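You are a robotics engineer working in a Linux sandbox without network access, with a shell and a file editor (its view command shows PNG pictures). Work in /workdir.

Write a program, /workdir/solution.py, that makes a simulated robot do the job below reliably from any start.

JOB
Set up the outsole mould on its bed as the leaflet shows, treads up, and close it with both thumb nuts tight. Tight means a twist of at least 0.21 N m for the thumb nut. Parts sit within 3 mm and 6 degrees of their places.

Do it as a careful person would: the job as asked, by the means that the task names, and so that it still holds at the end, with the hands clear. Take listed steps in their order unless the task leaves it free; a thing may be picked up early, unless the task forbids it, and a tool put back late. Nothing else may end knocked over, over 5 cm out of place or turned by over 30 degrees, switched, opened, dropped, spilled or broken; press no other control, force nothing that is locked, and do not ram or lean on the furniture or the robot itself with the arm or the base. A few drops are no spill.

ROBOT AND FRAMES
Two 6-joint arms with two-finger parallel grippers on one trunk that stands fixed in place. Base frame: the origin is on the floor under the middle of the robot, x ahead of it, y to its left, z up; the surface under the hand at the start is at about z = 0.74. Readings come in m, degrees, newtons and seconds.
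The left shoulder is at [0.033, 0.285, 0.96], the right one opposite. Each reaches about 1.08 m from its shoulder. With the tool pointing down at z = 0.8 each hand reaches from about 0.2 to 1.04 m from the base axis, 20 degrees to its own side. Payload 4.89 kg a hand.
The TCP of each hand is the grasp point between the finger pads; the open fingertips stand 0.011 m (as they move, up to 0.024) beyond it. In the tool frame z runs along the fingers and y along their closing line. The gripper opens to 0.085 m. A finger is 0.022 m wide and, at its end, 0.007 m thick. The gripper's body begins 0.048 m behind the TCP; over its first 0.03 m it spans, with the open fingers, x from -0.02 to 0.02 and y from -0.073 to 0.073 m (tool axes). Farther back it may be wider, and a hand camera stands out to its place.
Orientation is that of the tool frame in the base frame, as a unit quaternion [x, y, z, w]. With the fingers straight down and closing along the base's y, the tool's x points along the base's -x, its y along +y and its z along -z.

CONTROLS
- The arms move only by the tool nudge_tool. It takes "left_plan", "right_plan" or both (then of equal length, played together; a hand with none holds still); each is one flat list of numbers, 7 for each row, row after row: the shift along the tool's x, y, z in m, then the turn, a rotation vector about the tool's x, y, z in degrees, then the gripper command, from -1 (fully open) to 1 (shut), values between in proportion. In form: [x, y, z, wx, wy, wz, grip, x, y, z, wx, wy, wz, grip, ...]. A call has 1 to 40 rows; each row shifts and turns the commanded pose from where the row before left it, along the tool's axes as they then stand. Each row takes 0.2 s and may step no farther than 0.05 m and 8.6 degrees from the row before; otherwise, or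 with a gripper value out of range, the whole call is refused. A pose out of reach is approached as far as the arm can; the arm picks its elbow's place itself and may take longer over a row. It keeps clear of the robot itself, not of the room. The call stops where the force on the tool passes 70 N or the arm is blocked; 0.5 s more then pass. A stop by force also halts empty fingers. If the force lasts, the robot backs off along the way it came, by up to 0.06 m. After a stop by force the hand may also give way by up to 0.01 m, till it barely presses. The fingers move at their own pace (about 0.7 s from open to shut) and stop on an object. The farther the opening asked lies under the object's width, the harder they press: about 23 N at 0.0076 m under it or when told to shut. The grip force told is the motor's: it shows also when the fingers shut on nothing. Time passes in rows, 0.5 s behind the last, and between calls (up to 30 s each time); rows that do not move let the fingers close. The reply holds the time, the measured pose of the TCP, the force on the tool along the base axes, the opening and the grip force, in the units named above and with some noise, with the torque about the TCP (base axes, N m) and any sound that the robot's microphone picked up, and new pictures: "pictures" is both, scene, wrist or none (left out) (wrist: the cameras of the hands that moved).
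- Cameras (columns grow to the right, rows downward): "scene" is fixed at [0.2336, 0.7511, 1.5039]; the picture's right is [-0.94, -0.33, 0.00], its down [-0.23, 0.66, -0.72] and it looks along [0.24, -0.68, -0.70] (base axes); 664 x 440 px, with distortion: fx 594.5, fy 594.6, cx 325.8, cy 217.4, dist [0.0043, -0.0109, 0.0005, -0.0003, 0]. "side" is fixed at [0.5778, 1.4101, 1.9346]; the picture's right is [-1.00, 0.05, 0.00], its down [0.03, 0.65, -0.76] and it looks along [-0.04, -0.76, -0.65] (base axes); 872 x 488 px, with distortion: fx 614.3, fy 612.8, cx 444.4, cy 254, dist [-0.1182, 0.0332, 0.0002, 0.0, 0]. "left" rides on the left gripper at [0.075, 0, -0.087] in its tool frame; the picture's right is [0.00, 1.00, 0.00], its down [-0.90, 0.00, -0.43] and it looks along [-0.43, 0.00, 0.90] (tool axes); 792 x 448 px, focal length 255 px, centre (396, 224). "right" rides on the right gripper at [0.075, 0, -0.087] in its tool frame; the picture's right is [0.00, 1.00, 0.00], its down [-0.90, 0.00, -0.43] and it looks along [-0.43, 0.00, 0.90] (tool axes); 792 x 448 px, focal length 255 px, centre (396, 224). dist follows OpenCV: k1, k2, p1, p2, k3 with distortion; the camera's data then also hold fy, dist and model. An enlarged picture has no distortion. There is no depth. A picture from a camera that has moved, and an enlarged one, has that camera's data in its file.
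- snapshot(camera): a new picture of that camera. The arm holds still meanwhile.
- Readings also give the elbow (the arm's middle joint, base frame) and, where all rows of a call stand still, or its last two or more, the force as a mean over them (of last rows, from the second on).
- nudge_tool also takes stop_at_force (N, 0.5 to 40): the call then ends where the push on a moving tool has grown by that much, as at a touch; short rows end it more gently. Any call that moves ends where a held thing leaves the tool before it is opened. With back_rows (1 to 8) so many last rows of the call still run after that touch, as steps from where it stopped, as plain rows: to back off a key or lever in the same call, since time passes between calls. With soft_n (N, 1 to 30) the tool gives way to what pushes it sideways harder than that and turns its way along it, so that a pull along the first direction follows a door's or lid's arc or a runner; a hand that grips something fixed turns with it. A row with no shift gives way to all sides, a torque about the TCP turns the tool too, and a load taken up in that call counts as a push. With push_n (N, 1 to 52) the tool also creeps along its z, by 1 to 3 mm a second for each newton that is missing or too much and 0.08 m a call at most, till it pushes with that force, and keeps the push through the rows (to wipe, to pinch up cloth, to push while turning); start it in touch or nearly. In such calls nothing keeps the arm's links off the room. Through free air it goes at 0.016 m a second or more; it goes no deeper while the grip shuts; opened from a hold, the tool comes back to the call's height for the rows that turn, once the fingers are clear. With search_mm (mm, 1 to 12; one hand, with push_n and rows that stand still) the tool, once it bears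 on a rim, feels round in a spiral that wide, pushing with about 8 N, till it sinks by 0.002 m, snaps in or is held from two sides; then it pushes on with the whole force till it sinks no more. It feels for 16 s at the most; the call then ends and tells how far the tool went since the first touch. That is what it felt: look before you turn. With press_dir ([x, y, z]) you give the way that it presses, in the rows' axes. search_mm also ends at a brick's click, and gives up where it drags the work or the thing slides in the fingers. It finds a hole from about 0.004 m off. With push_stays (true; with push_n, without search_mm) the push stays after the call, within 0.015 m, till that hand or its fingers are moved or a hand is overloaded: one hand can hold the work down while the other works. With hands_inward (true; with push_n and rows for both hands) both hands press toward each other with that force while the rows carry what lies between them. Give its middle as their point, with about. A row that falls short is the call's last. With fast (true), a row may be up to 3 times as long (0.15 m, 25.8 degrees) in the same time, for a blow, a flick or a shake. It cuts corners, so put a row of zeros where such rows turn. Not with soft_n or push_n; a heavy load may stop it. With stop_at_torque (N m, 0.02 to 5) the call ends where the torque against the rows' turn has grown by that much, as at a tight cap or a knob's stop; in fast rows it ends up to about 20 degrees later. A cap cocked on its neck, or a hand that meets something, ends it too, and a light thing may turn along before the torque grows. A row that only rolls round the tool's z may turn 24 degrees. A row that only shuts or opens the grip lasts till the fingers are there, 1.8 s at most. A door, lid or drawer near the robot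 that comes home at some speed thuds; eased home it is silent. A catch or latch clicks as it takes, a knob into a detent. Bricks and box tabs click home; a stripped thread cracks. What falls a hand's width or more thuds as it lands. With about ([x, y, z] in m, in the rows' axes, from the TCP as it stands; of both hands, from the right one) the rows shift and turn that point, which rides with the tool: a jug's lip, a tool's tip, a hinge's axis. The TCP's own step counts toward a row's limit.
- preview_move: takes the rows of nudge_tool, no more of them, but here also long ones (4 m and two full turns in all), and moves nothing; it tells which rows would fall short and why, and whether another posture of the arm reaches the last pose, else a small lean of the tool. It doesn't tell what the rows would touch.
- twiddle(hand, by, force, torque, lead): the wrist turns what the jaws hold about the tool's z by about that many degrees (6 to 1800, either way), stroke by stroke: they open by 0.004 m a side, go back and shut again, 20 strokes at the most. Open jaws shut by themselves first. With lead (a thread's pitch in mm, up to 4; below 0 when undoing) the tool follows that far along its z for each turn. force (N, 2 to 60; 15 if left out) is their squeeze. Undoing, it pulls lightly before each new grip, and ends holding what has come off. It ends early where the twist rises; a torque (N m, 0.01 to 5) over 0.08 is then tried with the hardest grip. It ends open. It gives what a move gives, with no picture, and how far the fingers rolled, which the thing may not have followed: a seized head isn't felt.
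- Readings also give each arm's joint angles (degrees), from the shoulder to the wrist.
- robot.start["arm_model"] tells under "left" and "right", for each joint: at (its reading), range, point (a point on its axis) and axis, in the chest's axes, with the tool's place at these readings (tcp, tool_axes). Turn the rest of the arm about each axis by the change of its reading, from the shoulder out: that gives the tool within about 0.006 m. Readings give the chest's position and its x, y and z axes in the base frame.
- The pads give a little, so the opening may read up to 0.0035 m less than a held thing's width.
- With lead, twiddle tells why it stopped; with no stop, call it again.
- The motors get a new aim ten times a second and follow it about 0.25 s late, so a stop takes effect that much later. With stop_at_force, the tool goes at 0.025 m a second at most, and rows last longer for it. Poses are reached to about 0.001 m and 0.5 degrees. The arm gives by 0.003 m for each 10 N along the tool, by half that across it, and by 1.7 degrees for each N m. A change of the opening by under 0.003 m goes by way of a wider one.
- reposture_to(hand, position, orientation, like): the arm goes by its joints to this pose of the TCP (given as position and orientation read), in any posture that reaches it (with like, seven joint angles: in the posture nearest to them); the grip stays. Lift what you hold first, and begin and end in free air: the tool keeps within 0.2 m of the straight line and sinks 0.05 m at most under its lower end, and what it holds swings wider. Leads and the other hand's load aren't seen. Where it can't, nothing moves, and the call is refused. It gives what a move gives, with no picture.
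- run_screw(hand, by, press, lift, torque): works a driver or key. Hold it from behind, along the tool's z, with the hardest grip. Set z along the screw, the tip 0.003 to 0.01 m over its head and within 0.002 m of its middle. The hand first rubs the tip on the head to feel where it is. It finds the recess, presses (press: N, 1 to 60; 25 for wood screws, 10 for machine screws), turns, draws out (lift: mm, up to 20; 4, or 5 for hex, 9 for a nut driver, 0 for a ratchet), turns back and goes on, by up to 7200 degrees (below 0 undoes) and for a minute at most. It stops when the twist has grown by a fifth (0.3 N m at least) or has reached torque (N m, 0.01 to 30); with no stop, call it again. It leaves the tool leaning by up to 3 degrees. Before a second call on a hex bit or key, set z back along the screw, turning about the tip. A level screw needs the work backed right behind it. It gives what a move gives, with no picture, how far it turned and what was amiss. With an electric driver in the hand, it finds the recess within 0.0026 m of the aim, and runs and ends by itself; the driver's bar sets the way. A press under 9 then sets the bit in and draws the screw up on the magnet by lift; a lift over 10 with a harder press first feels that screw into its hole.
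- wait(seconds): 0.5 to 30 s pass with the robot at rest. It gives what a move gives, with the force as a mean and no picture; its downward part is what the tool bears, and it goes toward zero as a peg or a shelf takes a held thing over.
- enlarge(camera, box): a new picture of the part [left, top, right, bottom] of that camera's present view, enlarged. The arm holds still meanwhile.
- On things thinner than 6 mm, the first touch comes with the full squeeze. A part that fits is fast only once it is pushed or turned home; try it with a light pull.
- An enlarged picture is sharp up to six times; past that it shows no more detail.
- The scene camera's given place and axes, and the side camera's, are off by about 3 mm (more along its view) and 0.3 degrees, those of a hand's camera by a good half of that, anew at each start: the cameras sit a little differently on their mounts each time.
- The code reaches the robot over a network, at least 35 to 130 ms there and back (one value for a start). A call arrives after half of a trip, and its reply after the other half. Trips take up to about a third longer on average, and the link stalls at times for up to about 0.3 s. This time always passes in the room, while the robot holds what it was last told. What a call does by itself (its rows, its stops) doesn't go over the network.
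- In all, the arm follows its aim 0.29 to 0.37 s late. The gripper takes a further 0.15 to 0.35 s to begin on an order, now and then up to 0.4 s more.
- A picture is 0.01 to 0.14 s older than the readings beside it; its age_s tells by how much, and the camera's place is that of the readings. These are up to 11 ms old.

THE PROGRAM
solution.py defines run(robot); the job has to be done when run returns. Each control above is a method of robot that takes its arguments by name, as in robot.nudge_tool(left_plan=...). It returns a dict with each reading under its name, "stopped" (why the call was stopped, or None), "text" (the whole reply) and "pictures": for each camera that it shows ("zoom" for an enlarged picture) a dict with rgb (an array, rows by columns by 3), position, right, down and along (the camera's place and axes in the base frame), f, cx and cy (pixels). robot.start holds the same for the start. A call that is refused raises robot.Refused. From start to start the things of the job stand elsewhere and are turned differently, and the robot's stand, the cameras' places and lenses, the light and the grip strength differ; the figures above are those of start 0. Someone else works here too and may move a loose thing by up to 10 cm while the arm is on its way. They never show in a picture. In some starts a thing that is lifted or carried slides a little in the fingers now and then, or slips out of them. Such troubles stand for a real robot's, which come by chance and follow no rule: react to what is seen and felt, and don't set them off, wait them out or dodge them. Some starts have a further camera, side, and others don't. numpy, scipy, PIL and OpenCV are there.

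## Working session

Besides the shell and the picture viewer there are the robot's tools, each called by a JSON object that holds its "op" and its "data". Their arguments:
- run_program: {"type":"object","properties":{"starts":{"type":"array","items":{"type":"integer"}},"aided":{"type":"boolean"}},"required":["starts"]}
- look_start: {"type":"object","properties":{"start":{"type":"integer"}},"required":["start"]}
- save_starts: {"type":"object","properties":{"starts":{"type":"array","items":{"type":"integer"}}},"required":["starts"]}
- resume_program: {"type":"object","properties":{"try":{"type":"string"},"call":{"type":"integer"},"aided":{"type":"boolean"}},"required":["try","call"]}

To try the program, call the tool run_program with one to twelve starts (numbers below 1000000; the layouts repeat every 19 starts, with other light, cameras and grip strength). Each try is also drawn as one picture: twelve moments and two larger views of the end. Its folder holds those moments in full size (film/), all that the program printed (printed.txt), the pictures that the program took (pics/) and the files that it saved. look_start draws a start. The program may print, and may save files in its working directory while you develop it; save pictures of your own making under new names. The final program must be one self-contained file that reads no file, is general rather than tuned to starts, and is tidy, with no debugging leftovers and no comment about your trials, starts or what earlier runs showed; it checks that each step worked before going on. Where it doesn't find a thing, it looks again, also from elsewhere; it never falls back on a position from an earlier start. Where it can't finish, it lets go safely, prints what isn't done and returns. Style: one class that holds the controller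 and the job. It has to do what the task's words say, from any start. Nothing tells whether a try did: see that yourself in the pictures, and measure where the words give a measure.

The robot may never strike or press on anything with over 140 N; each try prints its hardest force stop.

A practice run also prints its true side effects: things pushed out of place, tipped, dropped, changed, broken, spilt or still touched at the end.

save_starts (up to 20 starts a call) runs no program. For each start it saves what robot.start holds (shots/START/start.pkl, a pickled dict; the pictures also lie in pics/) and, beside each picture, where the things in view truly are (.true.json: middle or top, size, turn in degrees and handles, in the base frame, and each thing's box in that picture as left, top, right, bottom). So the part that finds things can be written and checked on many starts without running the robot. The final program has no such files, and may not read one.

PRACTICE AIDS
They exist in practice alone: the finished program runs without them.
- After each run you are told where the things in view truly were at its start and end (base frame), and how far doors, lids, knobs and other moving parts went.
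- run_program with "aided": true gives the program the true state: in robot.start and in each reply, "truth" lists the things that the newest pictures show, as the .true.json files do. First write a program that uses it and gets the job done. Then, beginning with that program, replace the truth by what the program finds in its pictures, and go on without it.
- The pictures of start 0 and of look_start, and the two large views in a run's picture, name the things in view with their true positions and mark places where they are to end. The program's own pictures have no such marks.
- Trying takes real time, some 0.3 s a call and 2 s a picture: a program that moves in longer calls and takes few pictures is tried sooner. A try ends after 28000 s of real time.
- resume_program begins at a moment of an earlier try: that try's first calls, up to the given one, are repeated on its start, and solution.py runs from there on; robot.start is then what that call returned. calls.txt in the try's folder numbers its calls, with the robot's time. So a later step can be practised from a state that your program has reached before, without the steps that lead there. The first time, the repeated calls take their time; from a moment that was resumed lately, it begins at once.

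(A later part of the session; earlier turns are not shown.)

```bash
cd /workdir; sed -n 300,600p src/e_setter.py; cat dev/tail.py dev/util.py dev/mk.sh dev/ed.py
```

```text
        cost = np.maximum(0, 1 - gaps / 0.01) * 3 + np.maximum(0, 1 - spare / 0.06) + np.abs(roll) / 400
        clear = np.array([lowest_point(tool, spheres) for tool in tools]) > TABLE + 0.5 * MM
        return np.where(clear & (gaps > 0.8 * MM) & (spare > 0.004) & (np.abs(roll) < ROLL_RANGE), cost, np.inf)

    def picks(self, part):
        """The possible grasps of the part, the best first."""
        options, ways = [], list(grasps(part.shape, part.pose))
        for hand, width, slack in product(SIDE, {way[1] for way in ways}, (0.016, 0.008)):
            tools, _, costs = zip(*(way for way in ways if way[1] == width))
            opening = min(OPEN, width + slack)
            costs = costs + self.rate(hand, tools, (width, opening), part)
            options += [Record(part=part, hand=hand, width=width, opening=opening, hold=inverse(tool) @ part.pose,
                               cost=cost + 0.3 * (hand != self.hand) + 0.008 / slack)
                        for tool, cost in zip(tools, costs) if cost < np.inf]
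        return sorted(options, key=lambda option: option.cost)

    def placing(self, grasp, target, most_lean=62):
        """The best of the part's poses at the target for that grasp, and how unwelcome it is."""
        poses = np.array(equivalents(grasp.part.shape, target))
        tools = poses @ inverse(grasp.hold)
        leans = np.array([180 - lean_of(tool) for tool in tools])
        costs, apt = np.full(len(poses), np.inf), leans < most_lean
        if apt.any():
            openings = (grasp.width, grasp.width + RELEASE)
            costs[apt] = self.rate(grasp.hand, tools[apt], openings, grasp.part) + leans[apt] / 15
        return poses[np.argmin(costs)], costs.min()

    def target(self, seat):
        """Where the seat is, going by the part that it is in, if any."""
        base = next((part.pose @ inverse(part.shape.home) for part in self.parts if part.shape is seat.on), self.bed)
        return base @ seat.pose

    def seating(self, grasp, seat):
        """The part's pose where the fingers' way into the seat ends, and how unwelcome the grasp is there."""
        return self.placing(grasp, raised(self.target(seat), seat.drop + seat.thread), 3 if seat.thread else 62)

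    def direct_plan(self, parts, seat):
        """The best grasp that both picks one of the parts up and sets it in the seat, or None."""
        best = None
        for grasp in sorted((grasp for part in parts for grasp in self.picks(part)), key=lambda grasp: grasp.cost):
            if best is not None and grasp.cost >= best.cost - 1:
                break
            grasp.cost += self.seating(grasp, seat)[1]
            if grasp.cost < (np.inf if best is None else best.cost):
                best = grasp
        return best

    def free_spots(self, part, rest):
        """Poses for the part, lying as in rest on clear table, the nearest to it first."""
        grid = np.array(list(product(np.arange(-0.4, 0.41, 0.04), np.arange(-0.28, 0.13, 0.04), [0.0])))
        spots = sorted(apply(self.bed, grid), key=lambda spot: np.linalg.norm(spot - part.pose[:3, 3]))
        obstacles = self.obstacles(self.hand, part)
        for spot, yaw in product(spots, [0] if part.shape.round and lean_of(rest) < 1 else range(0, 360, 30)):
            matrix = pose((*spot[:2], 0), (0, 0, yaw)) @ rest
            points = apply(matrix, np.vstack([part.shape.hull[::2], np.zeros(3)]))
            if all(distance_to(shape, at, points).min() > 0.04 for shape, at in obstacles):
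                yield matrix

    def relay_plan(self, part, seat):
        """A grasp, and a free spot to take the part to, from where it can be set in the seat.

        A round part that is upside down is first laid on its side.
        """
        here, options = part.pose, self.picks(part)
        overturned = int(len(rests(part.shape)) > 2 and lean_of(here) > 120)
        for spot in islice(self.free_spots(part, rests(part.shape)[overturned]), 400 * bool(options)):
            grasp = next((grasp for grasp in options if self.placing(grasp, spot)[1] < 6), None)
            if grasp is not None:
                part.pose = spot
                onward = self.direct_plan([part], seat)
                part.pose = here
                if overturned or onward is not None and onward.cost < 6:
                    return grasp, spot
        raise RuntimeError(f"there is no way to grip the {part.shape.name}")

    # ------------------------------------------------------------ handling

    def look_at(self, part):
        return self.view(apply(part.pose, part.shape.hull), margin=0.012)

    def reach(self, grasp):
        """Takes a last look at the part and brings the open fingers down round it."""
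        part = self.last_handled = grasp.part
        self.use(grasp.hand)
        self.opening = grasp.opening
        self.travel(self.hover(part.pose @ inverse(grasp.hold), hand_spheres(grasp.opening)))
        views = self.among_things([self.look_at(part)], part.shape, part.pose, part)
        seen = fit(views, part.shape, part.pose) if views else part.pose
        if not views or agreement(views, part.shape, seen) < 0.45:
            raise RuntimeError(f"the {part.shape.name} is no longer where it was")
        part.pose = seen
        tool = part.pose @ inverse(grasp.hold)
        if not self.feel(tool, 4) and apart(self.tool, tool) > 0.0025:
            raise RuntimeError(f"the fingers met something on their way to the {part.shape.name}")

    def pick(self, grasp):
        part = grasp.part
        self.reach(grasp)
        self.set_opening(0)
        if abs(self.width - grasp.width + 0.001) > 0.004:
            self.set_opening(grasp.opening)
            raise RuntimeError(f"the {part.shape.name} is not between the fingers")
        self.grasp, grasp.origin, grasp.hold = grasp, part.pose, inverse(self.tool) @ part.pose
        self.rise()
        self.check_hold()

    def check_hold(self):
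        """Measures how the held part sits in the fingers; gives how far any point of it has moved."""
        grasp, shape = self.grasp, self.grasp.part.shape
        views = [self.look_at(grasp.part)]
        tool = views[0].tool
        seen = fit(views, shape, tool @ grasp.hold, GRIPPED, tool)
        score = agreement(views, shape, seen)
        for slide in SLIDES if score < 0.85 else []:
            rival = fit(views, shape, tool @ slide @ grasp.hold, SLID, tool)
            if agreement(views, shape, rival) - 0.08 > score:
                seen, score = rival, agreement(views, shape, rival) - 0.08
        if score < 0.35:
            raise RuntimeError(f"the {shape.name} does not show in the fingers as it should")
        before, grasp.hold = grasp.hold, inverse(tool) @ seen
        return np.linalg.norm(apply(grasp.hold, shape.hull) - apply(before, shape.hull), axis=1).max()

    def put(self, plan, entry, force):
        """Carries the held part to where the plan has it go, and lowers it until it bears with that force."""
        grasp = self.grasp
        for _ in range(3):
            goal, cost = plan()
            if cost == np.inf:
                raise RuntimeError(f"the {grasp.part.shape.name} cannot be set down as it is held")
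            self.travel(self.hover(goal @ inverse(grasp.hold), self.moving_spheres()))
            self.feel(raised(goal @ inverse(grasp.hold), entry + 0.012), 4)
            if self.check_hold() < 0.003:
                break
            self.rise()
        tool = goal @ inverse(grasp.hold)
        self.feel(raised(tool, entry + 0.003), 4)
        self.feel(raised(tool, -0.006 if force else 0), force or 4, step=0.002)
        if entry and self.tool[2, 3] > tool[2, 3] + 0.0025:
            self.play([self.aim] * 2, push_n=10, search_mm=4, press_dir=(-tool[2, :3]).tolist())
        if self.tool[2, 3] > tool[2, 3] + np.clip(entry / 2, 0.0035, 0.005):
            raise RuntimeError(f"the {grasp.part.shape.name} does not go down into its place")
        return goal

    def release(self):
        self.grasp = None
        self.set_opening(min(OPEN, self.width + RELEASE))
        self.rise()

    def let_go(self):
        """Puts a held part back where it came from, or else straight down, and lifts the open hand clear."""
        if self.grasp is not None:
            with suppress(RuntimeError):
                self.rise()
                self.travel(self.hover(self.grasp.origin @ inverse(self.grasp.hold), self.moving_spheres()))
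        if self.grasp is not None:
            with suppress(RuntimeError):
                self.feel(raised(self.aim, TABLE - lowest_point(self.aim, hand_spheres(self.width))), 3)
        self.release()

    def twist(self, degrees, **options):
        """Turns the nut between the fingers on, following its thread; gives how far the fingers rolled."""
        self.grasp = None
        self.reading = self.robot.twiddle(hand=self.hand, by=degrees, lead=THREAD_PITCH, **options)
        self.aim, self.opening = self.tool, self.width
        return self.reading["fingers rolled"]

    def run_down(self):
        """Turns the nut on until it meets the lid."""
        for _ in range(6):
            self.twist(1800)
            if self.reading["stopped"]:
                return
        raise RuntimeError("the thumb nut does not run down its stud")

    # ------------------------------------------------------------ the job

    def is_filled(self, seat):
        return any(part.seat is seat for part in self.parts)

    def sits(self, part, seat, views):
        """Whether the views show the part in the seat. If so, its pose is measured anew."""
        target = self.target(seat)
        views = self.among_things(views, part.shape, target, part)
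        if not views:
            return False
        seen = fit(views, part.shape, target, spread_of((2, 2, 2), (2, 2, 2)))
        error = inverse(target) @ seen
        if agreement(views, part.shape, seen) < 0.4 or np.linalg.norm(turn_of(error)) > 4 \
                or np.linalg.norm(middle(part.shape, seen) - middle(part.shape, target)) > 0.0025:
            return False
        part.pose = fit(views, part.shape, target)
        return True

    def fill(self, seat):
        """Sets a part in the seat and looks whether it sits there."""
        target, name = self.target(seat), seat.shape.name
        loose = [part for part in self.parts if part.shape is seat.shape and part.seat is None]
        if not loose:
            raise RuntimeError(f"the {name} was not found")
        offsets = [middle(part.shape, part.pose) - middle(part.shape, target) for part in loose]
        part = next((part for part, offset in zip(loose, offsets) if np.linalg.norm(offset) < 0.002), None)
        if part is None:
            part = self.fetch(loose, seat)
        if not self.sits(part, seat, self.look_round(apply(target, part.shape.hull))):
            raise RuntimeError(f"the {name} does not sit in its place")
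        part.seat = seat

    def fetch(self, loose, seat):
        """Takes one of the loose parts to the seat, by way of a free spot if it has to be gripped anew."""
        for _ in range(3):
            grasp = self.direct_plan(loose, seat)
            if grasp is not None:
                self.pick(grasp)
                self.put(lambda: self.seating(grasp, seat), seat.entry - seat.drop - seat.thread, 0 if seat.drop else 8)
                if seat.thread:
                    self.run_down()
                self.release()
                return grasp.part
            grasp, spot = self.relay_plan(loose[0], seat)
            self.pick(grasp)
            goal = self.put(lambda: self.placing(grasp, spot), 0, 3)
            self.release()
            grasp.part.pose = goal
        raise RuntimeError(f"the {seat.shape.name} could not be gripped in a useful way")

    def astray(self, parts):
        """Those of the seated parts that no longer show in their seats."""
        corners = apply(self.bed, [(-0.135, -0.06, 0.02), (0.135, 0.06, 0.07)])
        views = self.look_round(corners, THREE_SIDES)
        return [part for part in parts if not self.sits(part, part.seat, views)]

    def tighten(self):
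        """Tightens the nuts by turns, until both hold the twist without turning on."""
        nuts = [part for part in self.parts if part.shape is NUT]
        for nut in nuts * 2:
            upright = [grasp for grasp in self.picks(nut) if lean_of(nut.pose @ inverse(grasp.hold)) > 177]
            self.reach(upright[0])
            self.twist(720, torque=TWIST)
            self.release()

    def assemble(self):
        """Does the steps of the leaflet that are still to do."""
        for seat in SEATS:
            if seat.shape is LID and not self.is_filled(seat):
                for part in self.astray([part for part in self.parts if part.seat is not None]):
                    part.seat, self.last_handled = None, part
                    raise RuntimeError(f"the {part.shape.name} has left its place")
            if not self.is_filled(seat):
                self.fill(seat)
        self.tighten()

    def work(self):
        self.find_bed()
        self.calibrate()
        setbacks = Counter()
        while True:
            try:
                self.survey()
                return self.assemble()
            except (RuntimeError, self.robot.Refused) as trouble:
                progress = sum(map(self.is_filled, SEATS))
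                setbacks[progress] += 1
                if setbacks[progress] > RETRIES:
                    raise
                print(f"Looking again: {trouble}.")
                self.let_go()

    def run(self):
        try:
            self.work()
        except (RuntimeError, self.robot.Refused) as trouble:
            print(f"Stopping: {trouble}.")
            self.let_go()
        self.withdraw()
        undone = [f"the {seat.shape.name} is not in its place" for seat in SEATS if not self.is_filled(seat)]
        print("Not done: " + "; ".join(undone) + "." if undone else "The mould is set up and closed.")


def run(robot):
    MouldSetter(robot).run()


# ---- development logging
import pickle as _pk, time as _time, traceback as _tb
np.set_printoptions(precision=2, suppress=True, linewidth=200)
_LOG, _STATES = [], []
_say = print
_file = open('log.txt', 'w')
_depth = [0]
def _note(*a):
    _say(' ' * _depth[0], *a, sep=' ', file=_file, flush=True)
def print(*a):
    _note('SAID', *a); _say('#%d' % _JOB[0].robot.n, *a)
_JOB = []
def _fmt(a):
    if isinstance(a, np.ndarray) and a.shape == (4, 4):
        return '<%s %s>' % (np.round(a[:3, 3] * 1e3, 1), np.round(turn_of(a), 1) if a[2, 2] > -0.3 else np.round(np.r_[yaw_and_lean(a)[0], yaw_and_lean(a)[1][:2]], 1))
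    if isinstance(a, Record) and hasattr(a, 'shape'):
        return a.shape.name + (_fmt(a.pose) if hasattr(a, 'pose') else '')
    if isinstance(a, Record) and hasattr(a, 'solids'):
        return a.name
    if isinstance(a, Record) and hasattr(a, 'rgb'):
        return 'view%d' % a.number
    if isinstance(a, Record):
        return '{' + ' '.join(k + '=' + _fmt(v) for k, v in vars(a).items() if k not in ('opening', 'origin')) + '}'
    if isinstance(a, (list, tuple)):
        return '[' + ', '.join(_fmt(x) for x in a[:3]) + (' ...%d' % len(a) if len(a) > 3 else '') + ']'
    if isinstance(a, float):
        return '%.4f' % a
    if isinstance(a, np.ndarray) and a.size > 8:
        return 'array'
    if callable(a):
        return 'f'
    return str(a)
_TRUTH = []
class _Spy:
    def __init__(s, robot):
        s.robot, s.start, s.Refused, s.n = robot, robot.start, robot.Refused, 0
    def __getattr__(s, name):
        def call(**kw):
            s.n += 1
            r = getattr(s.robot, name)(**kw)
            j = _JOB[0]; h = j.hand
            if name not in ('enlarge', 'snapshot'):
                extra = {k: v for k, v in kw.items() if not k.endswith('_plan') and k not in ('hand', 'press_dir')}
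                rows = len(kw.get(h + '_plan', [])) // 7
                t = pose(r[h + '_position']); t[:3, :3] = Rotation.from_quat(r[h + '_orientation']).as_matrix()
                _note('#%d t=%.0f %s %s %d %s -> %s w=%.1f g=%.0f F=%s T=%s %s' % (s.n, r['time_s'], name[:5], h[0], rows, extra or '', _fmt(t), r[h + '_width'] * 1e3, r[h + '_gripper_force'], r.get(h + '_mean force', r[h + '_contact_force']), r[h + '_torque'], (r['stopped'] or '').replace('; the commanded pose is now the measured one', '')[:200]))
                lines = [l for l in r['text'].split('\n') if l and not l.startswith(('left_', 'right_', 'chest', 'time_s', 'stopped'))]
                if lines:
                    _note('   TEXT', lines)
            if r.get('truth'):
                _TRUTH[:] = [r['truth']]
            return r
        return call
_SCORES = []
_agreement = agreement
def agreement(views, shape, matrix):
    a = _agreement(views, shape, matrix)
    _SCORES.append((a, matrix))
    return a
def _wrap(name):
    f = getattr(MouldSetter, name)
    def g(self, *a, **k):
        if name in ('fill', 'tighten', 'survey'):
            _STATES.append(dict(call=self.robot.n, step=name, hand=self.hand, bed=self.bed, mounts=self.mounts, last=None if self.last_handled is None else (self.last_handled.shape.name, self.last_handled.pose),
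                                parts=[(p.shape.name, p.pose, next((i for i, s in enumerate(SEATS) if s is p.seat), None)) for p in self.parts]))
        _note(name, *[_fmt(x) for x in a], *['%s=%s' % (n, _fmt(v)) for n, v in k.items()])
        _depth[0] += 1
        t = _time.process_time(); n = len(_SCORES)
        before = self.grasp.hold if self.grasp else None
        try:
            r = f(self, *a, **k)
        finally:
            _depth[0] -= 1
            if name == 'check_hold' and self.grasp:
                _note('HOLD', self.grasp.part.shape.name, np.array([s[0] for s in _SCORES[n:]][:1] + [max(s[0] for s in _SCORES[n:])]), (self.grasp.hold - before)[:3, 3] * 1e3, turn_of(self.grasp.hold @ inverse(before)))
            if name == 'reach' and _SCORES[n:]:
                _note('SEEN', a[0].part.shape.name, '%.2f' % _SCORES[-1][0], _fmt(_SCORES[-1][1]))
            if name == 'sits' and _SCORES[n:]:
                e = inverse(self.target(a[1])) @ _SCORES[-1][1]
                _note('SITS', a[0].shape.name, '%.2f' % _SCORES[-1][0], e[:3, 3] * 1e3, turn_of(e))
            if name == 'survey':
                for p in self.parts:
                    if p.seat is None: _note('  PART', _fmt(p))
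        if r is not None or _time.process_time() - t > 2:
            _note('=', name, _fmt(r), '(%.1fs)' % (_time.process_time() - t) if _time.process_time() - t > 2 else '')
        return r
    setattr(MouldSetter, name, g)
_QUIET = set('play obstacles room moving_spheres inward route view view_from among_things measure seating is_filled tool travel use withdraw set_opening feel hover rate missing is_vacant placing target picks free_spots look_at rise look_round'.split())
for _n, _f in list(vars(MouldSetter).items()):
    if callable(_f) and not _n.startswith('_') and _n not in _QUIET:
        _wrap(_n)
_view = MouldSetter.view
def _v(self, *a, **k):
    _TRUTH[:] = []
    v = _view(self, *a, **k)
    v.number = len(_LOG)
    import inspect
    _LOG.append(dict(jpg=cv2.imencode('.jpg', v.rgb[..., ::-1], [cv2.IMWRITE_JPEG_QUALITY, 95, cv2.IMWRITE_JPEG_SAMPLING_FACTOR, cv2.IMWRITE_JPEG_SAMPLING_FACTOR_444])[1], f=v.f, centre=v.centre, hand=v.hand, tool=v.tool, camera=v.camera, opening=v.opening,
                     call=self.robot.n, by=[fr.function for fr in inspect.stack(0)[1:16] if fr.function != 'g'], bed=self.bed, truth=list(_TRUTH),
                     parts=[(p.shape.name, p.pose) for p in self.parts], held=(self.grasp.part.shape.name, self.grasp.hold) if self.grasp else None))
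    _note('#%d view%d' % (self.robot.n, v.number))
    return v
MouldSetter.view = _v
_init = MouldSetter.__init__
def _i(self, robot):
    _JOB[:] = [self]
    _init(self, robot)
MouldSetter.__init__ = _i
_run = run
def run(robot):
    try:
        _run(_Spy(robot))
    except Exception:
        _note(_tb.format_exc()); _say(_tb.format_exc()[-600:])
    j = _JOB[0]
    _note('bed', _fmt(j.bed), {h: _fmt(inverse(CAMERA_MOUNT) @ m) for h, m in j.mounts.items()})
    _pk.dump(dict(views=_LOG, states=_STATES, bed=j.bed, mounts=j.mounts, jpeg=True, parts=[(p.shape.name, p.pose) for p in j.parts]), open('log.pkl', 'wb'))
from lib import *
import pickle, time, json, glob
def mkview(p, tool=None, opening=0.085, err=np.eye(4)):
    cam=np.eye(4); cam[:3,:3]=np.c_[p['right'],p['down'],p['along']]; cam[:3,3]=p['position']
    u,_,vt=np.linalg.svd(cam[:3,:3]); cam[:3,:3]=u@vt
    t=cam@inverse(CAMERA_MOUNT)
    if tool is not None: t[:3,3]=tool
    return Record(rgb=p['rgb'],f=p['f'],centre=np.array([p['cx'],p['cy']])-0.5,camera=t@CAMERA_MOUNT@err,tool=t,opening=opening,blurred={})
def truth(s):
    T={}
    for f in sorted(glob.glob(f'/workdir/shots/{s}/pics/*.true.json')):
        for t in json.load(open(f))['things']: T[(t['name'],tuple(t['centre']))]=t
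    return list(T.values())
def yaw(m): return np.degrees(np.arctan2(m[1,0],m[0,0]))
def draw(view, items, scale=1, reach=1.5e-3):
    im=cv2.resize(view.rgb[...,::-1].copy(),None,fx=scale,fy=scale,interpolation=cv2.INTER_CUBIC)
    for shape,m in items:
        p,a,o,sh=find_edges(view,shape,m,reach)
        for q,oo in zip(project(view,p),o):
            c=(0,0,255) if not np.isfinite(oo) else (0,255,0) if abs(oo)<0.6e-3 else (0,255,255)
            cv2.circle(im,tuple(np.round((q+0.5)*scale-0.5).astype(int)),1,c,-1)
    return im
def load(run):
    d=pickle.load(open(glob.glob(f'/workdir/runs/{run}/log.pkl')[0],'rb'))
    V=[]
    for k,v in enumerate(d['views']):
        r=Record(**v,blurred={},number=k,things=[]); r.rgb=cv2.imdecode(v['jpg'],1)
        if d.get('jpeg'): r.rgb=r.rgb[...,::-1].copy()
        V.append(r)
    return d,V
def sheet(ims,cols,name='/tmp/a.png',scale=1):
    ims=[cv2.resize(i,(int(792*scale),int(448*scale)),interpolation=cv2.INTER_AREA) for i in ims]
    while len(ims)%cols: ims.append(ims[0]*0)
    cv2.imwrite(name,np.vstack([np.hstack(ims[i:i+cols]) for i in range(0,len(ims),cols)]))
np.set_printoptions(precision=2,suppress=True,linewidth=200)
RUNS=['007_start%d'%s for s in (1,5,10,17)]+['008_start%d'%s for s in (0,2,3,4,6,7,8,9,11,12,13,14)]
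TN={'heel insert':'heel tread insert','arch insert':'arch tread insert','toe insert':'toe tread insert','blue side ring':'side ring','yellow side ring':'side ring','lid':'mould lid'}
SH={s.shape.name:s.shape for s in SEATS}
class R0:
    Refused=Exception
    start=pickle.load(open('/workdir/shots/0/start.pkl','rb'))

def restore(state):
    j=MouldSetter(R0); j.bed=state['bed']; j.mounts=state['mounts']; j.hand=state['hand']
    j.parts=[Record(shape=SH[n],pose=p,seat=None if i is None else SEATS[i]) for n,p,i in state['parts']]
    if state['last']: j.last_handled=Record(shape=SH[state['last'][0]],pose=state['last'][1],seat=None)
    return j
#!/bin/bash
cd /workdir && cat src/[a-z]_*.py > dev/lib.py
if [ "$1" = final ]; then cp dev/lib.py solution.py; else cat dev/lib.py dev/tail.py "$@" > solution.py; fi
python3 -c "import ast;ast.parse(open('/workdir/solution.py').read())"
def sub(path, old, new):
    path = '/workdir/src/' + {'a': 'a_geometry', 'b': 'b_shapes', 'c': 'c_robot', 'd': 'd_vision', 'e': 'e_setter'}[path] + '.py'
    s = open(path).read()
    assert s.count(old) == 1, (path, old, s.count(old))
    open(path, 'w').write(s.replace(old, new))
def between(path, start, end, new):
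    path = '/workdir/src/' + {'a': 'a_geometry', 'b': 'b_shapes', 'c': 'c_robot', 'd': 'd_vision', 'e': 'e_setter'}[path] + '.py'
    s = open(path).read()
    assert s.count(start) == 1, (start, s.count(start))
    i = s.index(start); j = s.index(end, i + 1) if end else len(s)
    open(path, 'w').write(s[:i] + new + s[j:])
```

```bash
cd /workdir; ls runs | tr '\n' ' '; echo; grep -n -A200 "fill thumb nut" runs/013_start4/log.txt | grep -v "joints allow" | cut -c1-260 | head -130
```

```text
002_start0 003_start0 004_start0 005_start0 006_start0 007_start1 007_start10 007_start17 007_start5 008_start0 008_start11 008_start12 008_start13 008_start14 008_start2 008_start3 008_start4 008_start6 008_start7 008_start8 008_start9 009_start0 009_start2 010_start0 011_start0 012_start0 013_start1 013_start10 013_start13 013_start15 013_start17 013_start2 013_start4 013_start7 
749:    fill thumb nut<[-118.    0.   52.] [0. 0. 0.]>
750-     fetch [thumb nut<[ 702.  -499.3  740. ] [-0. -0. -0.]>, thumb nut<[ 627.  -404.1  740. ] [-0.  0.  0.]>] thumb nut<[-118.    0.   52.] [0. 0. 0.]>
751-      direct_plan [thumb nut<[ 702.  -499.3  740. ] [-0. -0. -0.]>, thumb nut<[ 627.  -404.1  740. ] [-0.  0.  0.]>] thumb nut<[-118.    0.   52.] [0. 0. 0.]>
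752-      = direct_plan {part=thumb nut<[ 627.  -404.1  740. ] [-0.  0.  0.]> hand=right width=0.0294 hold=<[-0.   0.  29.8] [-15.   0.  -0.]> cost=2.4547} 
753-      pick {part=thumb nut<[ 627.  -404.1  740. ] [-0.  0.  0.]> hand=right width=0.0294 hold=<[-0.   0.  29.8] [-15.   0.  -0.]> cost=2.4547}
754-       reach {part=thumb nut<[ 627.  -404.1  740. ] [-0.  0.  0.]> hand=right width=0.0294 hold=<[-0.   0.  29.8] [-15.   0.  -0.]> cost=2.4547}
755-        #272 t=571 nudge l 20  -> <[ 330.7  390.2 1001.2] [-0.1  0.3  0.1]> w=85.3 g=0 F=[-0.44, 0.03, 0.06] T=[-0.03, -0.01, 0.0] 
757-        #273 t=575 nudge r 13  -> <[ 626.5 -404.2  857.3] [-15.1   0.1   0. ]> w=45.3 g=0 F=[0.39, -0.04, 0.01] T=[-0.04, 0.0, 0.01] 
759-        #274 view91
760-        #275 t=580 nudge r 22 {'stop_at_force': 4} -> <[ 626.9 -404.4  769.9] [-15.1   0.1   0. ]> w=45.3 g=0 F=[0.12, 0.22, -0.11] T=[0.01, 0.03, -0.05] 
762-       SEEN thumb nut 0.89 <[ 626.5 -403.9  740. ] [-0. -0.  0.]>
763-       #276 t=582 nudge r 2  -> <[ 626.9 -404.3  770. ] [-15.1   0.1   0. ]> w=28.9 g=25 F=[-0.18, 0.07, 0.22] T=[0.01, -0.01, 0.02] 
765-       #277 t=585 nudge r 13  -> <[ 626.6 -404.8  866.7] [-15.1   0.1   0. ]> w=28.9 g=25 F=[-0.25, -0.07, -0.6] T=[0.0, -0.01, 0.04] 
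767-       check_hold
768-        #278 view92
769-       HOLD thumb nut [0.94 0.94] [-0.1  -0.36  0.04] [-0.02  0.05  0.  ]
770-       = check_hold 0.0004 
771-      put f 0.0048 8
772-       #279 t=590 nudge r 18  -> <[770.9 118.  867.1] [29.8  0.4  0. ]> w=28.9 g=26 F=[-0.11, 0.38, -0.14] T=[-0.02, -0.01, 0.01] 
774-       #280 t=592 nudge r 9 {'stop_at_force': 4} -> <[771.1 117.8 846.9] [29.8  0.3  0.1]> w=28.9 g=25 F=[0.1, 0.23, -0.75] T=[0.02, -0.01, 0.04] 
776-       check_hold
777-        #281 view93
778-       HOLD thumb nut [0.96 0.96] [-0.03  0.03  0.06] [0.01 0.02 0.  ]
779-       = check_hold 0.0001 
780-       #282 t=594 nudge r 6 {'stop_at_force': 4} -> <[770.6 118.  837.3] [29.8  0.3  0.1]> w=28.9 g=26 F=[0.21, 0.14, -0.4] T=[0.01, -0.02, 0.02] 
782-       #283 t=597 nudge r 11 {'stop_at_force': 8} -> <[770.2 118.1 829.7] [29.8 -0.4 -0.2]> w=28.9 g=26 F=[-0.78, -0.95, 7.23] T=[0.06, 0.0, 0.04] stopped in row 11 (right hand): the force on the tool changed by as much as was asked; the commanded pose now
784-      = put <[770.  117.8 800.2] [-0.  0. 45.]> 
785-      run_down
786-       twist 1800
787-        #284 t=663 twidd r 0 {'by': 1800, 'lead': 1.25} -> <[771.3 118.2 826.1] [-120.    -0.3   -0.6]> w=44.2 g=0 F=[-0.78, -0.14, 0.23] T=[-0.03, 0.04, 0.0] 
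788-           TEXT ['fingers rolled: 1050.0', 'strokes: 7']
789-       = twist 1050.0000 
790-       twist 1800
791-        #285 t=727 twidd r 0 {'by': 1800, 'lead': 1.25} -> <[770.5 118.  824.2] [-119.6   -1.    -0.2]> w=44.2 g=0 F=[-0.24, 0.07, -0.03] T=[0.02, 0.02, 0.0] 
792-           TEXT ['fingers rolled: 900.0', 'strokes: 6']
793-       = twist 900.0000 
794-       twist 1800
795-        #286 t=765 twidd r 0 {'by': 1800, 'lead': 1.25} -> <[769.9 118.1 823. ] [-29.8  -0.4   1.3]> w=44.2 g=0 F=[-0.02, 0.2, -0.19] T=[-0.02, 0.0, -0.03] it turns too hard, or the strokes slip, at about 0.19 N m
796-           TEXT ['fingers rolled: 268.0', 'strokes: 4']
797-       = twist 268.0000 
798-      release
799-       #287 t=766 nudge r 2  -> <[769.9 118.1 823. ] [-29.8  -0.4   1.3]> w=54.2 g=0 F=[-0.13, -0.04, -0.11] T=[0.02, 0.02, 0.0] 
801-       #288 t=769 nudge r 7  -> <[769.9 118.2 858.2] [-29.8  -0.4   1.3]> w=54.2 g=0 F=[0.2, -0.07, 0.19] T=[0.0, 0.01, -0.01] 
803-     = fetch thumb nut<[770.2 117.7 799.6] [-0.5 -0.3 44.9]> 
804-     #289 t=771 nudge r 9  -> <[768.8 177.3 916.4] [ -0.    0.2 -19.9]> w=85.2 g=0 F=[0.06, 0.29, 0.0] T=[0.01, -0.03, -0.02] 
806-     #290 view94
807-     #291 t=774 nudge r 8  -> <[808.9  57.6 909.5] [ 0.   0.  -0.5]> w=85.2 g=0 F=[-0.26, -0.41, -0.09] T=[-0.01, -0.02, -0.02] 
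809-     #292 view95
810-     sits thumb nut<[770.2 117.7 799.6] [-0.5 -0.3 44.9]> thumb nut<[-118.    0.   52.] [0. 0. 0.]> [view94, view95]
811-     SITS thumb nut 0.86 [ 0.29 -0.24 -0.32] [-0.52 -0.89 -0.  ]
812-     = sits True 
813:    fill thumb nut<[118.   0.  52.] [0. 0. 0.]>
814-     fetch [thumb nut<[ 702.  -499.3  740. ] [-0. -0. -0.]>] thumb nut<[118.   0.  52.] [0. 0. 0.]>
815-      direct_plan [thumb nut<[ 702.  -499.3  740. ] [-0. -0. -0.]>] thumb nut<[118.   0.  52.] [0. 0. 0.]>
816-      relay_plan thumb nut<[ 702.  -499.3  740. ] [-0. -0. -0.]> thumb nut<[118.   0.  52.] [0. 0. 0.]>
817-       direct_plan [thumb nut<[ 690.  -400.3  740. ] [0. 0. 0.]>] thumb nut<[118.   0.  52.] [0. 0. 0.]>
818-       = direct_plan {part=thumb nut<[ 690.  -400.3  740. ] [0. 0. 0.]> hand=right width=0.0294 hold=<[ 0.   0.  29.8] [-15.   0.  -0.]> cost=1.2903} 
819-      = relay_plan [{part=thumb nut<[ 702.  -499.3  740. ] [-0. -0. -0.]> hand=right width=0.0294 hold=<[ 5.5  0.  28.3] [-90. -30.  -0.]> cost=3.8907}, <[ 690.  -400.3  740. ] [0. 0. 0.]>] 
820-      pick {part=thumb nut<[ 702.  -499.3  740. ] [-0. -0. -0.]> hand=right width=0.0294 hold=<[ 5.5  0.  28.3] [-90. -30.  -0.]> cost=3.8907}
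821-       reach {part=thumb nut<[ 702.  -499.3  740. ] [-0. -0. -0.]> hand=right width=0.0294 hold=<[ 5.5  0.  28.3] [-90. -30.  -0.]> cost=3.8907}
822-        #293 t=779 nudge r 19  -> <[ 701.7 -489.8  859.6] [-90.1   0.1 -30.3]> w=45.9 g=0 F=[-0.02, -0.2, -0.03] T=[0.01, 0.03, 0.01] 
824-        #294 view96
825-        #295 t=784 nudge r 23 {'stop_at_force': 4} -> <[ 701.7 -489.7  768.2] [-90.1   0.  -29.7]> w=45.9 g=0 F=[-0.1, -0.18, 0.07] T=[-0.02, -0.01, 0.01] 
827-       SEEN thumb nut 0.86 <[ 702.2 -499.   740. ] [ 0. -0.  0.]>
828-       #296 t=786 nudge r 2  -> <[ 701.3 -489.7  767.9] [-90.1   0.  -29.7]> w=29.6 g=26 F=[-0.12, 0.03, 0.09] T=[0.01, 0.0, -0.03] 
830-       #297 t=789 nudge r 13  -> <[ 701.5 -489.1  865.1] [-90.1   0.  -29.7]> w=29.6 g=26 F=[-0.03, -0.14, -0.32] T=[-0.01, 0.0, 0.0] 
832-       check_hold
833-        #298 view97
834-       HOLD thumb nut [0.79 0.85] [ 0.35 -0.76  0.13] [-0.02  0.13  0.01]
835-       = check_hold 0.0009 
836-      put f 0 3
837-       #299 t=792 nudge r 12  -> <[ 682.6 -395.9  866.5] [-30.   -0.2 -29.8]> w=29.6 g=26 F=[-0.1, -0.13, -0.5] T=[0.01, -0.03, 0.03] 
839-       #300 t=798 nudge r 22 {'stop_at_force': 4} -> <[ 681.2 -396.4  780.3] [-30.   -0.2 -29.8]> w=29.6 g=26 F=[0.13, 0.19, -0.55] T=[0.04, 0.03, 0.0] 
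841-       check_hold
842-        #301 view98
843-       HOLD thumb nut [0.86 0.86] [-0.06 -0.24  0.05] [ 0.01  0.16 -0.  ]
844-       = check_hold 0.0003 
845-       #302 t=800 nudge r 6 {'stop_at_force': 4} -> <[ 681.1 -395.4  770.6] [-30.   -0.2 -29.8]> w=29.6 g=26 F=[-0.19, -0.01, -0.55] T=[-0.02, 0.0, 0.0] 
847-       #303 t=801 nudge r 9 {'stop_at_force': 3} -> <[ 682.2 -395.5  768.2] [-30.   -0.2 -29.8]> w=29.6 g=26 F=[0.4, 1.0, -0.4] T=[0.02, 0.01, 0.01] stopped in row 5 (right hand): the force on the tool changed by as much as was asked; the commanded pose no
849-      = put <[ 690.  -400.3  740. ] [ 0.  0. 60.]> 
850-      release
851-       #304 t=803 nudge r 2  -> <[ 682.2 -395.5  768.2] [-30.   -0.2 -29.8]> w=39.7 g=0 F=[-0.03, -0.03, 0.19] T=[0.0, 0.03, 0.01] 
853-       #305 t=806 nudge r 12  -> <[ 681.1 -395.6  860.1] [-30.   -0.2 -29.8]> w=39.7 g=0 F=[0.16, 0.08, 0.31] T=[0.0, 0.01, 0.01] 
855-      direct_plan [thumb nut<[ 690.  -400.3  740. ] [ 0.  0. 60.]>] thumb nut<[118.   0.  52.] [0. 0. 0.]>
856-      = direct_plan {part=thumb nut<[ 690.  -400.3  740. ] [ 0.  0. 60.]> hand=right width=0.0294 hold=<[ 0.   0.  29.8] [-75.   0.  -0.]> cost=1.2903} 
857-      pick {part=thumb nut<[ 690.  -400.3  740. ] [ 0.  0. 60.]> hand=right width=0.0294 hold=<[ 0.   0.  29.8] [-75.   0.  -0.]> cost=1.2903}
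858-       reach {part=thumb nut<[ 690.  -400.3  740. ] [ 0.  0. 60.]> hand=right width=0.0294 hold=<[ 0.   0.  29.8] [-75.   0.  -0.]> cost=1.2903}
859-        #306 t=808 nudge r 9  -> <[ 689.2 -400.   858.2] [-15.1  -0.1  -0.2]> w=45.7 g=0 F=[0.09, 0.04, -0.08] T=[-0.03, 0.01, 0.02] 
861-        #307 view99
862-        #308 t=814 nudge r 22 {'stop_at_force': 4} -> <[ 689.6 -400.1  770.1] [-15.1  -0.1  -0.2]> w=45.7 g=0 F=[0.1, 0.1, 0.15] T=[-0.02, 0.0, 0.0] 
864-       SEEN thumb nut 0.98 <[ 689.6 -400.4  740. ] [-0. -0. 60.]>
865-       #309 t=816 nudge r 2  -> <[ 689.6 -399.9  770.2] [-15.1   0.2  -0.3]> w=28.3 g=26 F=[0.11, -0.14, 0.03] T=[0.03, 0.0, 0.01] 
867-       #310 t=819 nudge r 13  -> <[ 689.2 -400.1  867.6] [-15.1  -0.    0.1]> w=28.3 g=26 F=[0.21, 0.1, -0.75] T=[-0.03, 0.0, -0.01] 
869-       check_hold
870-        #311 view100
871-       HOLD thumb nut [0.93 0.93] [0.25 0.24 0.12] [ 0.01 -0.04 -0.  ]
872-       = check_hold 0.0004 
873-      put f 0.0048 8
874-       #312 t=822 nudge r 12  -> <[ 770.  -117.3  867.5] [14.7  0.4 -0.3]> w=28.3 g=26 F=[0.06, 0.31, -0.57] T=[-0.01, 0.0, 0.02] 
876-       #313 t=825 nudge r 9 {'stop_at_force': 4} -> <[ 770.9 -118.5  847.2] [15.1  0.1 -0.2]> w=28.3 g=26 F=[0.29, -0.38, -0.71] T=[0.01, 0.01, 0.0] 
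878-       check_hold
879-        #314 view101
880-       HOLD thumb nut [0.87 0.87] [0.   0.04 0.04] [ 0.01 -0.05 -0.  ]
881-       = check_hold 0.0001 
882-       #315 t=827 nudge r 6 {'stop_at_force': 4} -> <[ 770.4 -118.4  838.6] [15.1  0.1 -0.2]> w=28.3 g=26 F=[0.01, -0.15, -0.55] T=[-0.03, 0.02, 0.0] 
884-       #316 t=828 nudge r 11 {'stop_at_force': 8} -> <[ 770.  -118.1  830. ] [15.1  0.1 -0.2]> w=28.3 g=26 F=[0.0, -0.7, -0.6] T=[-0.04, 0.02, -0.01] stopped in row 7 (right hand): the force on the tool changed by as much as was asked; the commanded pose n
886-      = put <[ 770.  -118.2  800.2] [-0.  0. 90.]> 
887-      run_down
888-       twist 1800
889-        #317 t=895 twidd r 0 {'by': 1800, 'lead': 1.25} -> <[ 769.9 -117.7  827.5] [-134.4    0.9   -0.2]> w=44.1 g=0 F=[0.05, 0.06, -0.08] T=[-0.04, -0.01, 0.04] 
890-           TEXT ['fingers rolled: 1050.0', 'strokes: 7']
891-       = twist 1050.0000 
892-       twist 1800
893-        #318 t=959 twidd r 0 {'by': 1800, 'lead': 1.25} -> <[ 770.1 -117.9  823.9] [-133.8    0.1   -0.6]> w=44.1 g=0 F=[-0.05, 0.08, -0.13] T=[-0.02, -0.02, -0.02] 
894-           TEXT ['fingers rolled: 900.0', 'strokes: 6']
895-       = twist 900.0000 
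896-       twist 1800
897-        #319 t=1002 twidd r 0 {'by': 1800, 'lead': 1.25} -> <[ 770.  -117.9  823.8] [14.3 -0.4  0.4]> w=44.1 g=0 F=[-0.05, 0.05, -0.07] T=[-0.02, -0.02, -0.01] it turns too hard, or the strokes slip, at about 0.52 N m
898-           TEXT ['fingers rolled: 210.0', 'strokes: 5']
899-       = twist 210.0000 
900-      release
901-       #320 t=1003 nudge r 2  -> <[ 770.  -117.9  823.8] [14.3 -0.4  0.4]> w=53.9 g=0 F=[0.07, 0.07, 0.08] T=[-0.02, 0.01, 0.0] 
903-       #321 t=1006 nudge r 7  -> <[ 769.9 -117.7  857.4] [14.3 -0.4  0.4]> w=53.9 g=0 F=[0.02, -0.24, -0.2] T=[-0.01, 0.02, 0.0] 
905-     = fetch thumb nut<[ 769.9 -118.3  799.6] [-0.1  0.  90.1]> 
906-     #322 t=1008 nudge r 7  -> <[792.7 -49.6 910. ] [14.3 -0.1 -0.2]> w=85.3 g=0 F=[-0.26, 0.12, 0.03] T=[0.0, 0.0, 0.01] 
908-     #323 view102
909-     #324 t=1010 nudge r 8  -> <[ 822.3 -166.5  909.9] [14.3 -0.1 -0.2]> w=85.3 g=0 F=[-0.23, -0.05, -0.05] T=[0.0, 0.01, -0.03] 
911-     #325 view103
912-     sits thumb nut<[ 769.9 -118.3  799.6] [-0.1  0.  90.1]> thumb nut<[118.   0.  52.] [0. 0. 0.]> [view102, view103]
913-     SITS thumb nut 0.86 [-0.13 -0.1  -0.45] [-0.15  0.17 -0.  ]
```

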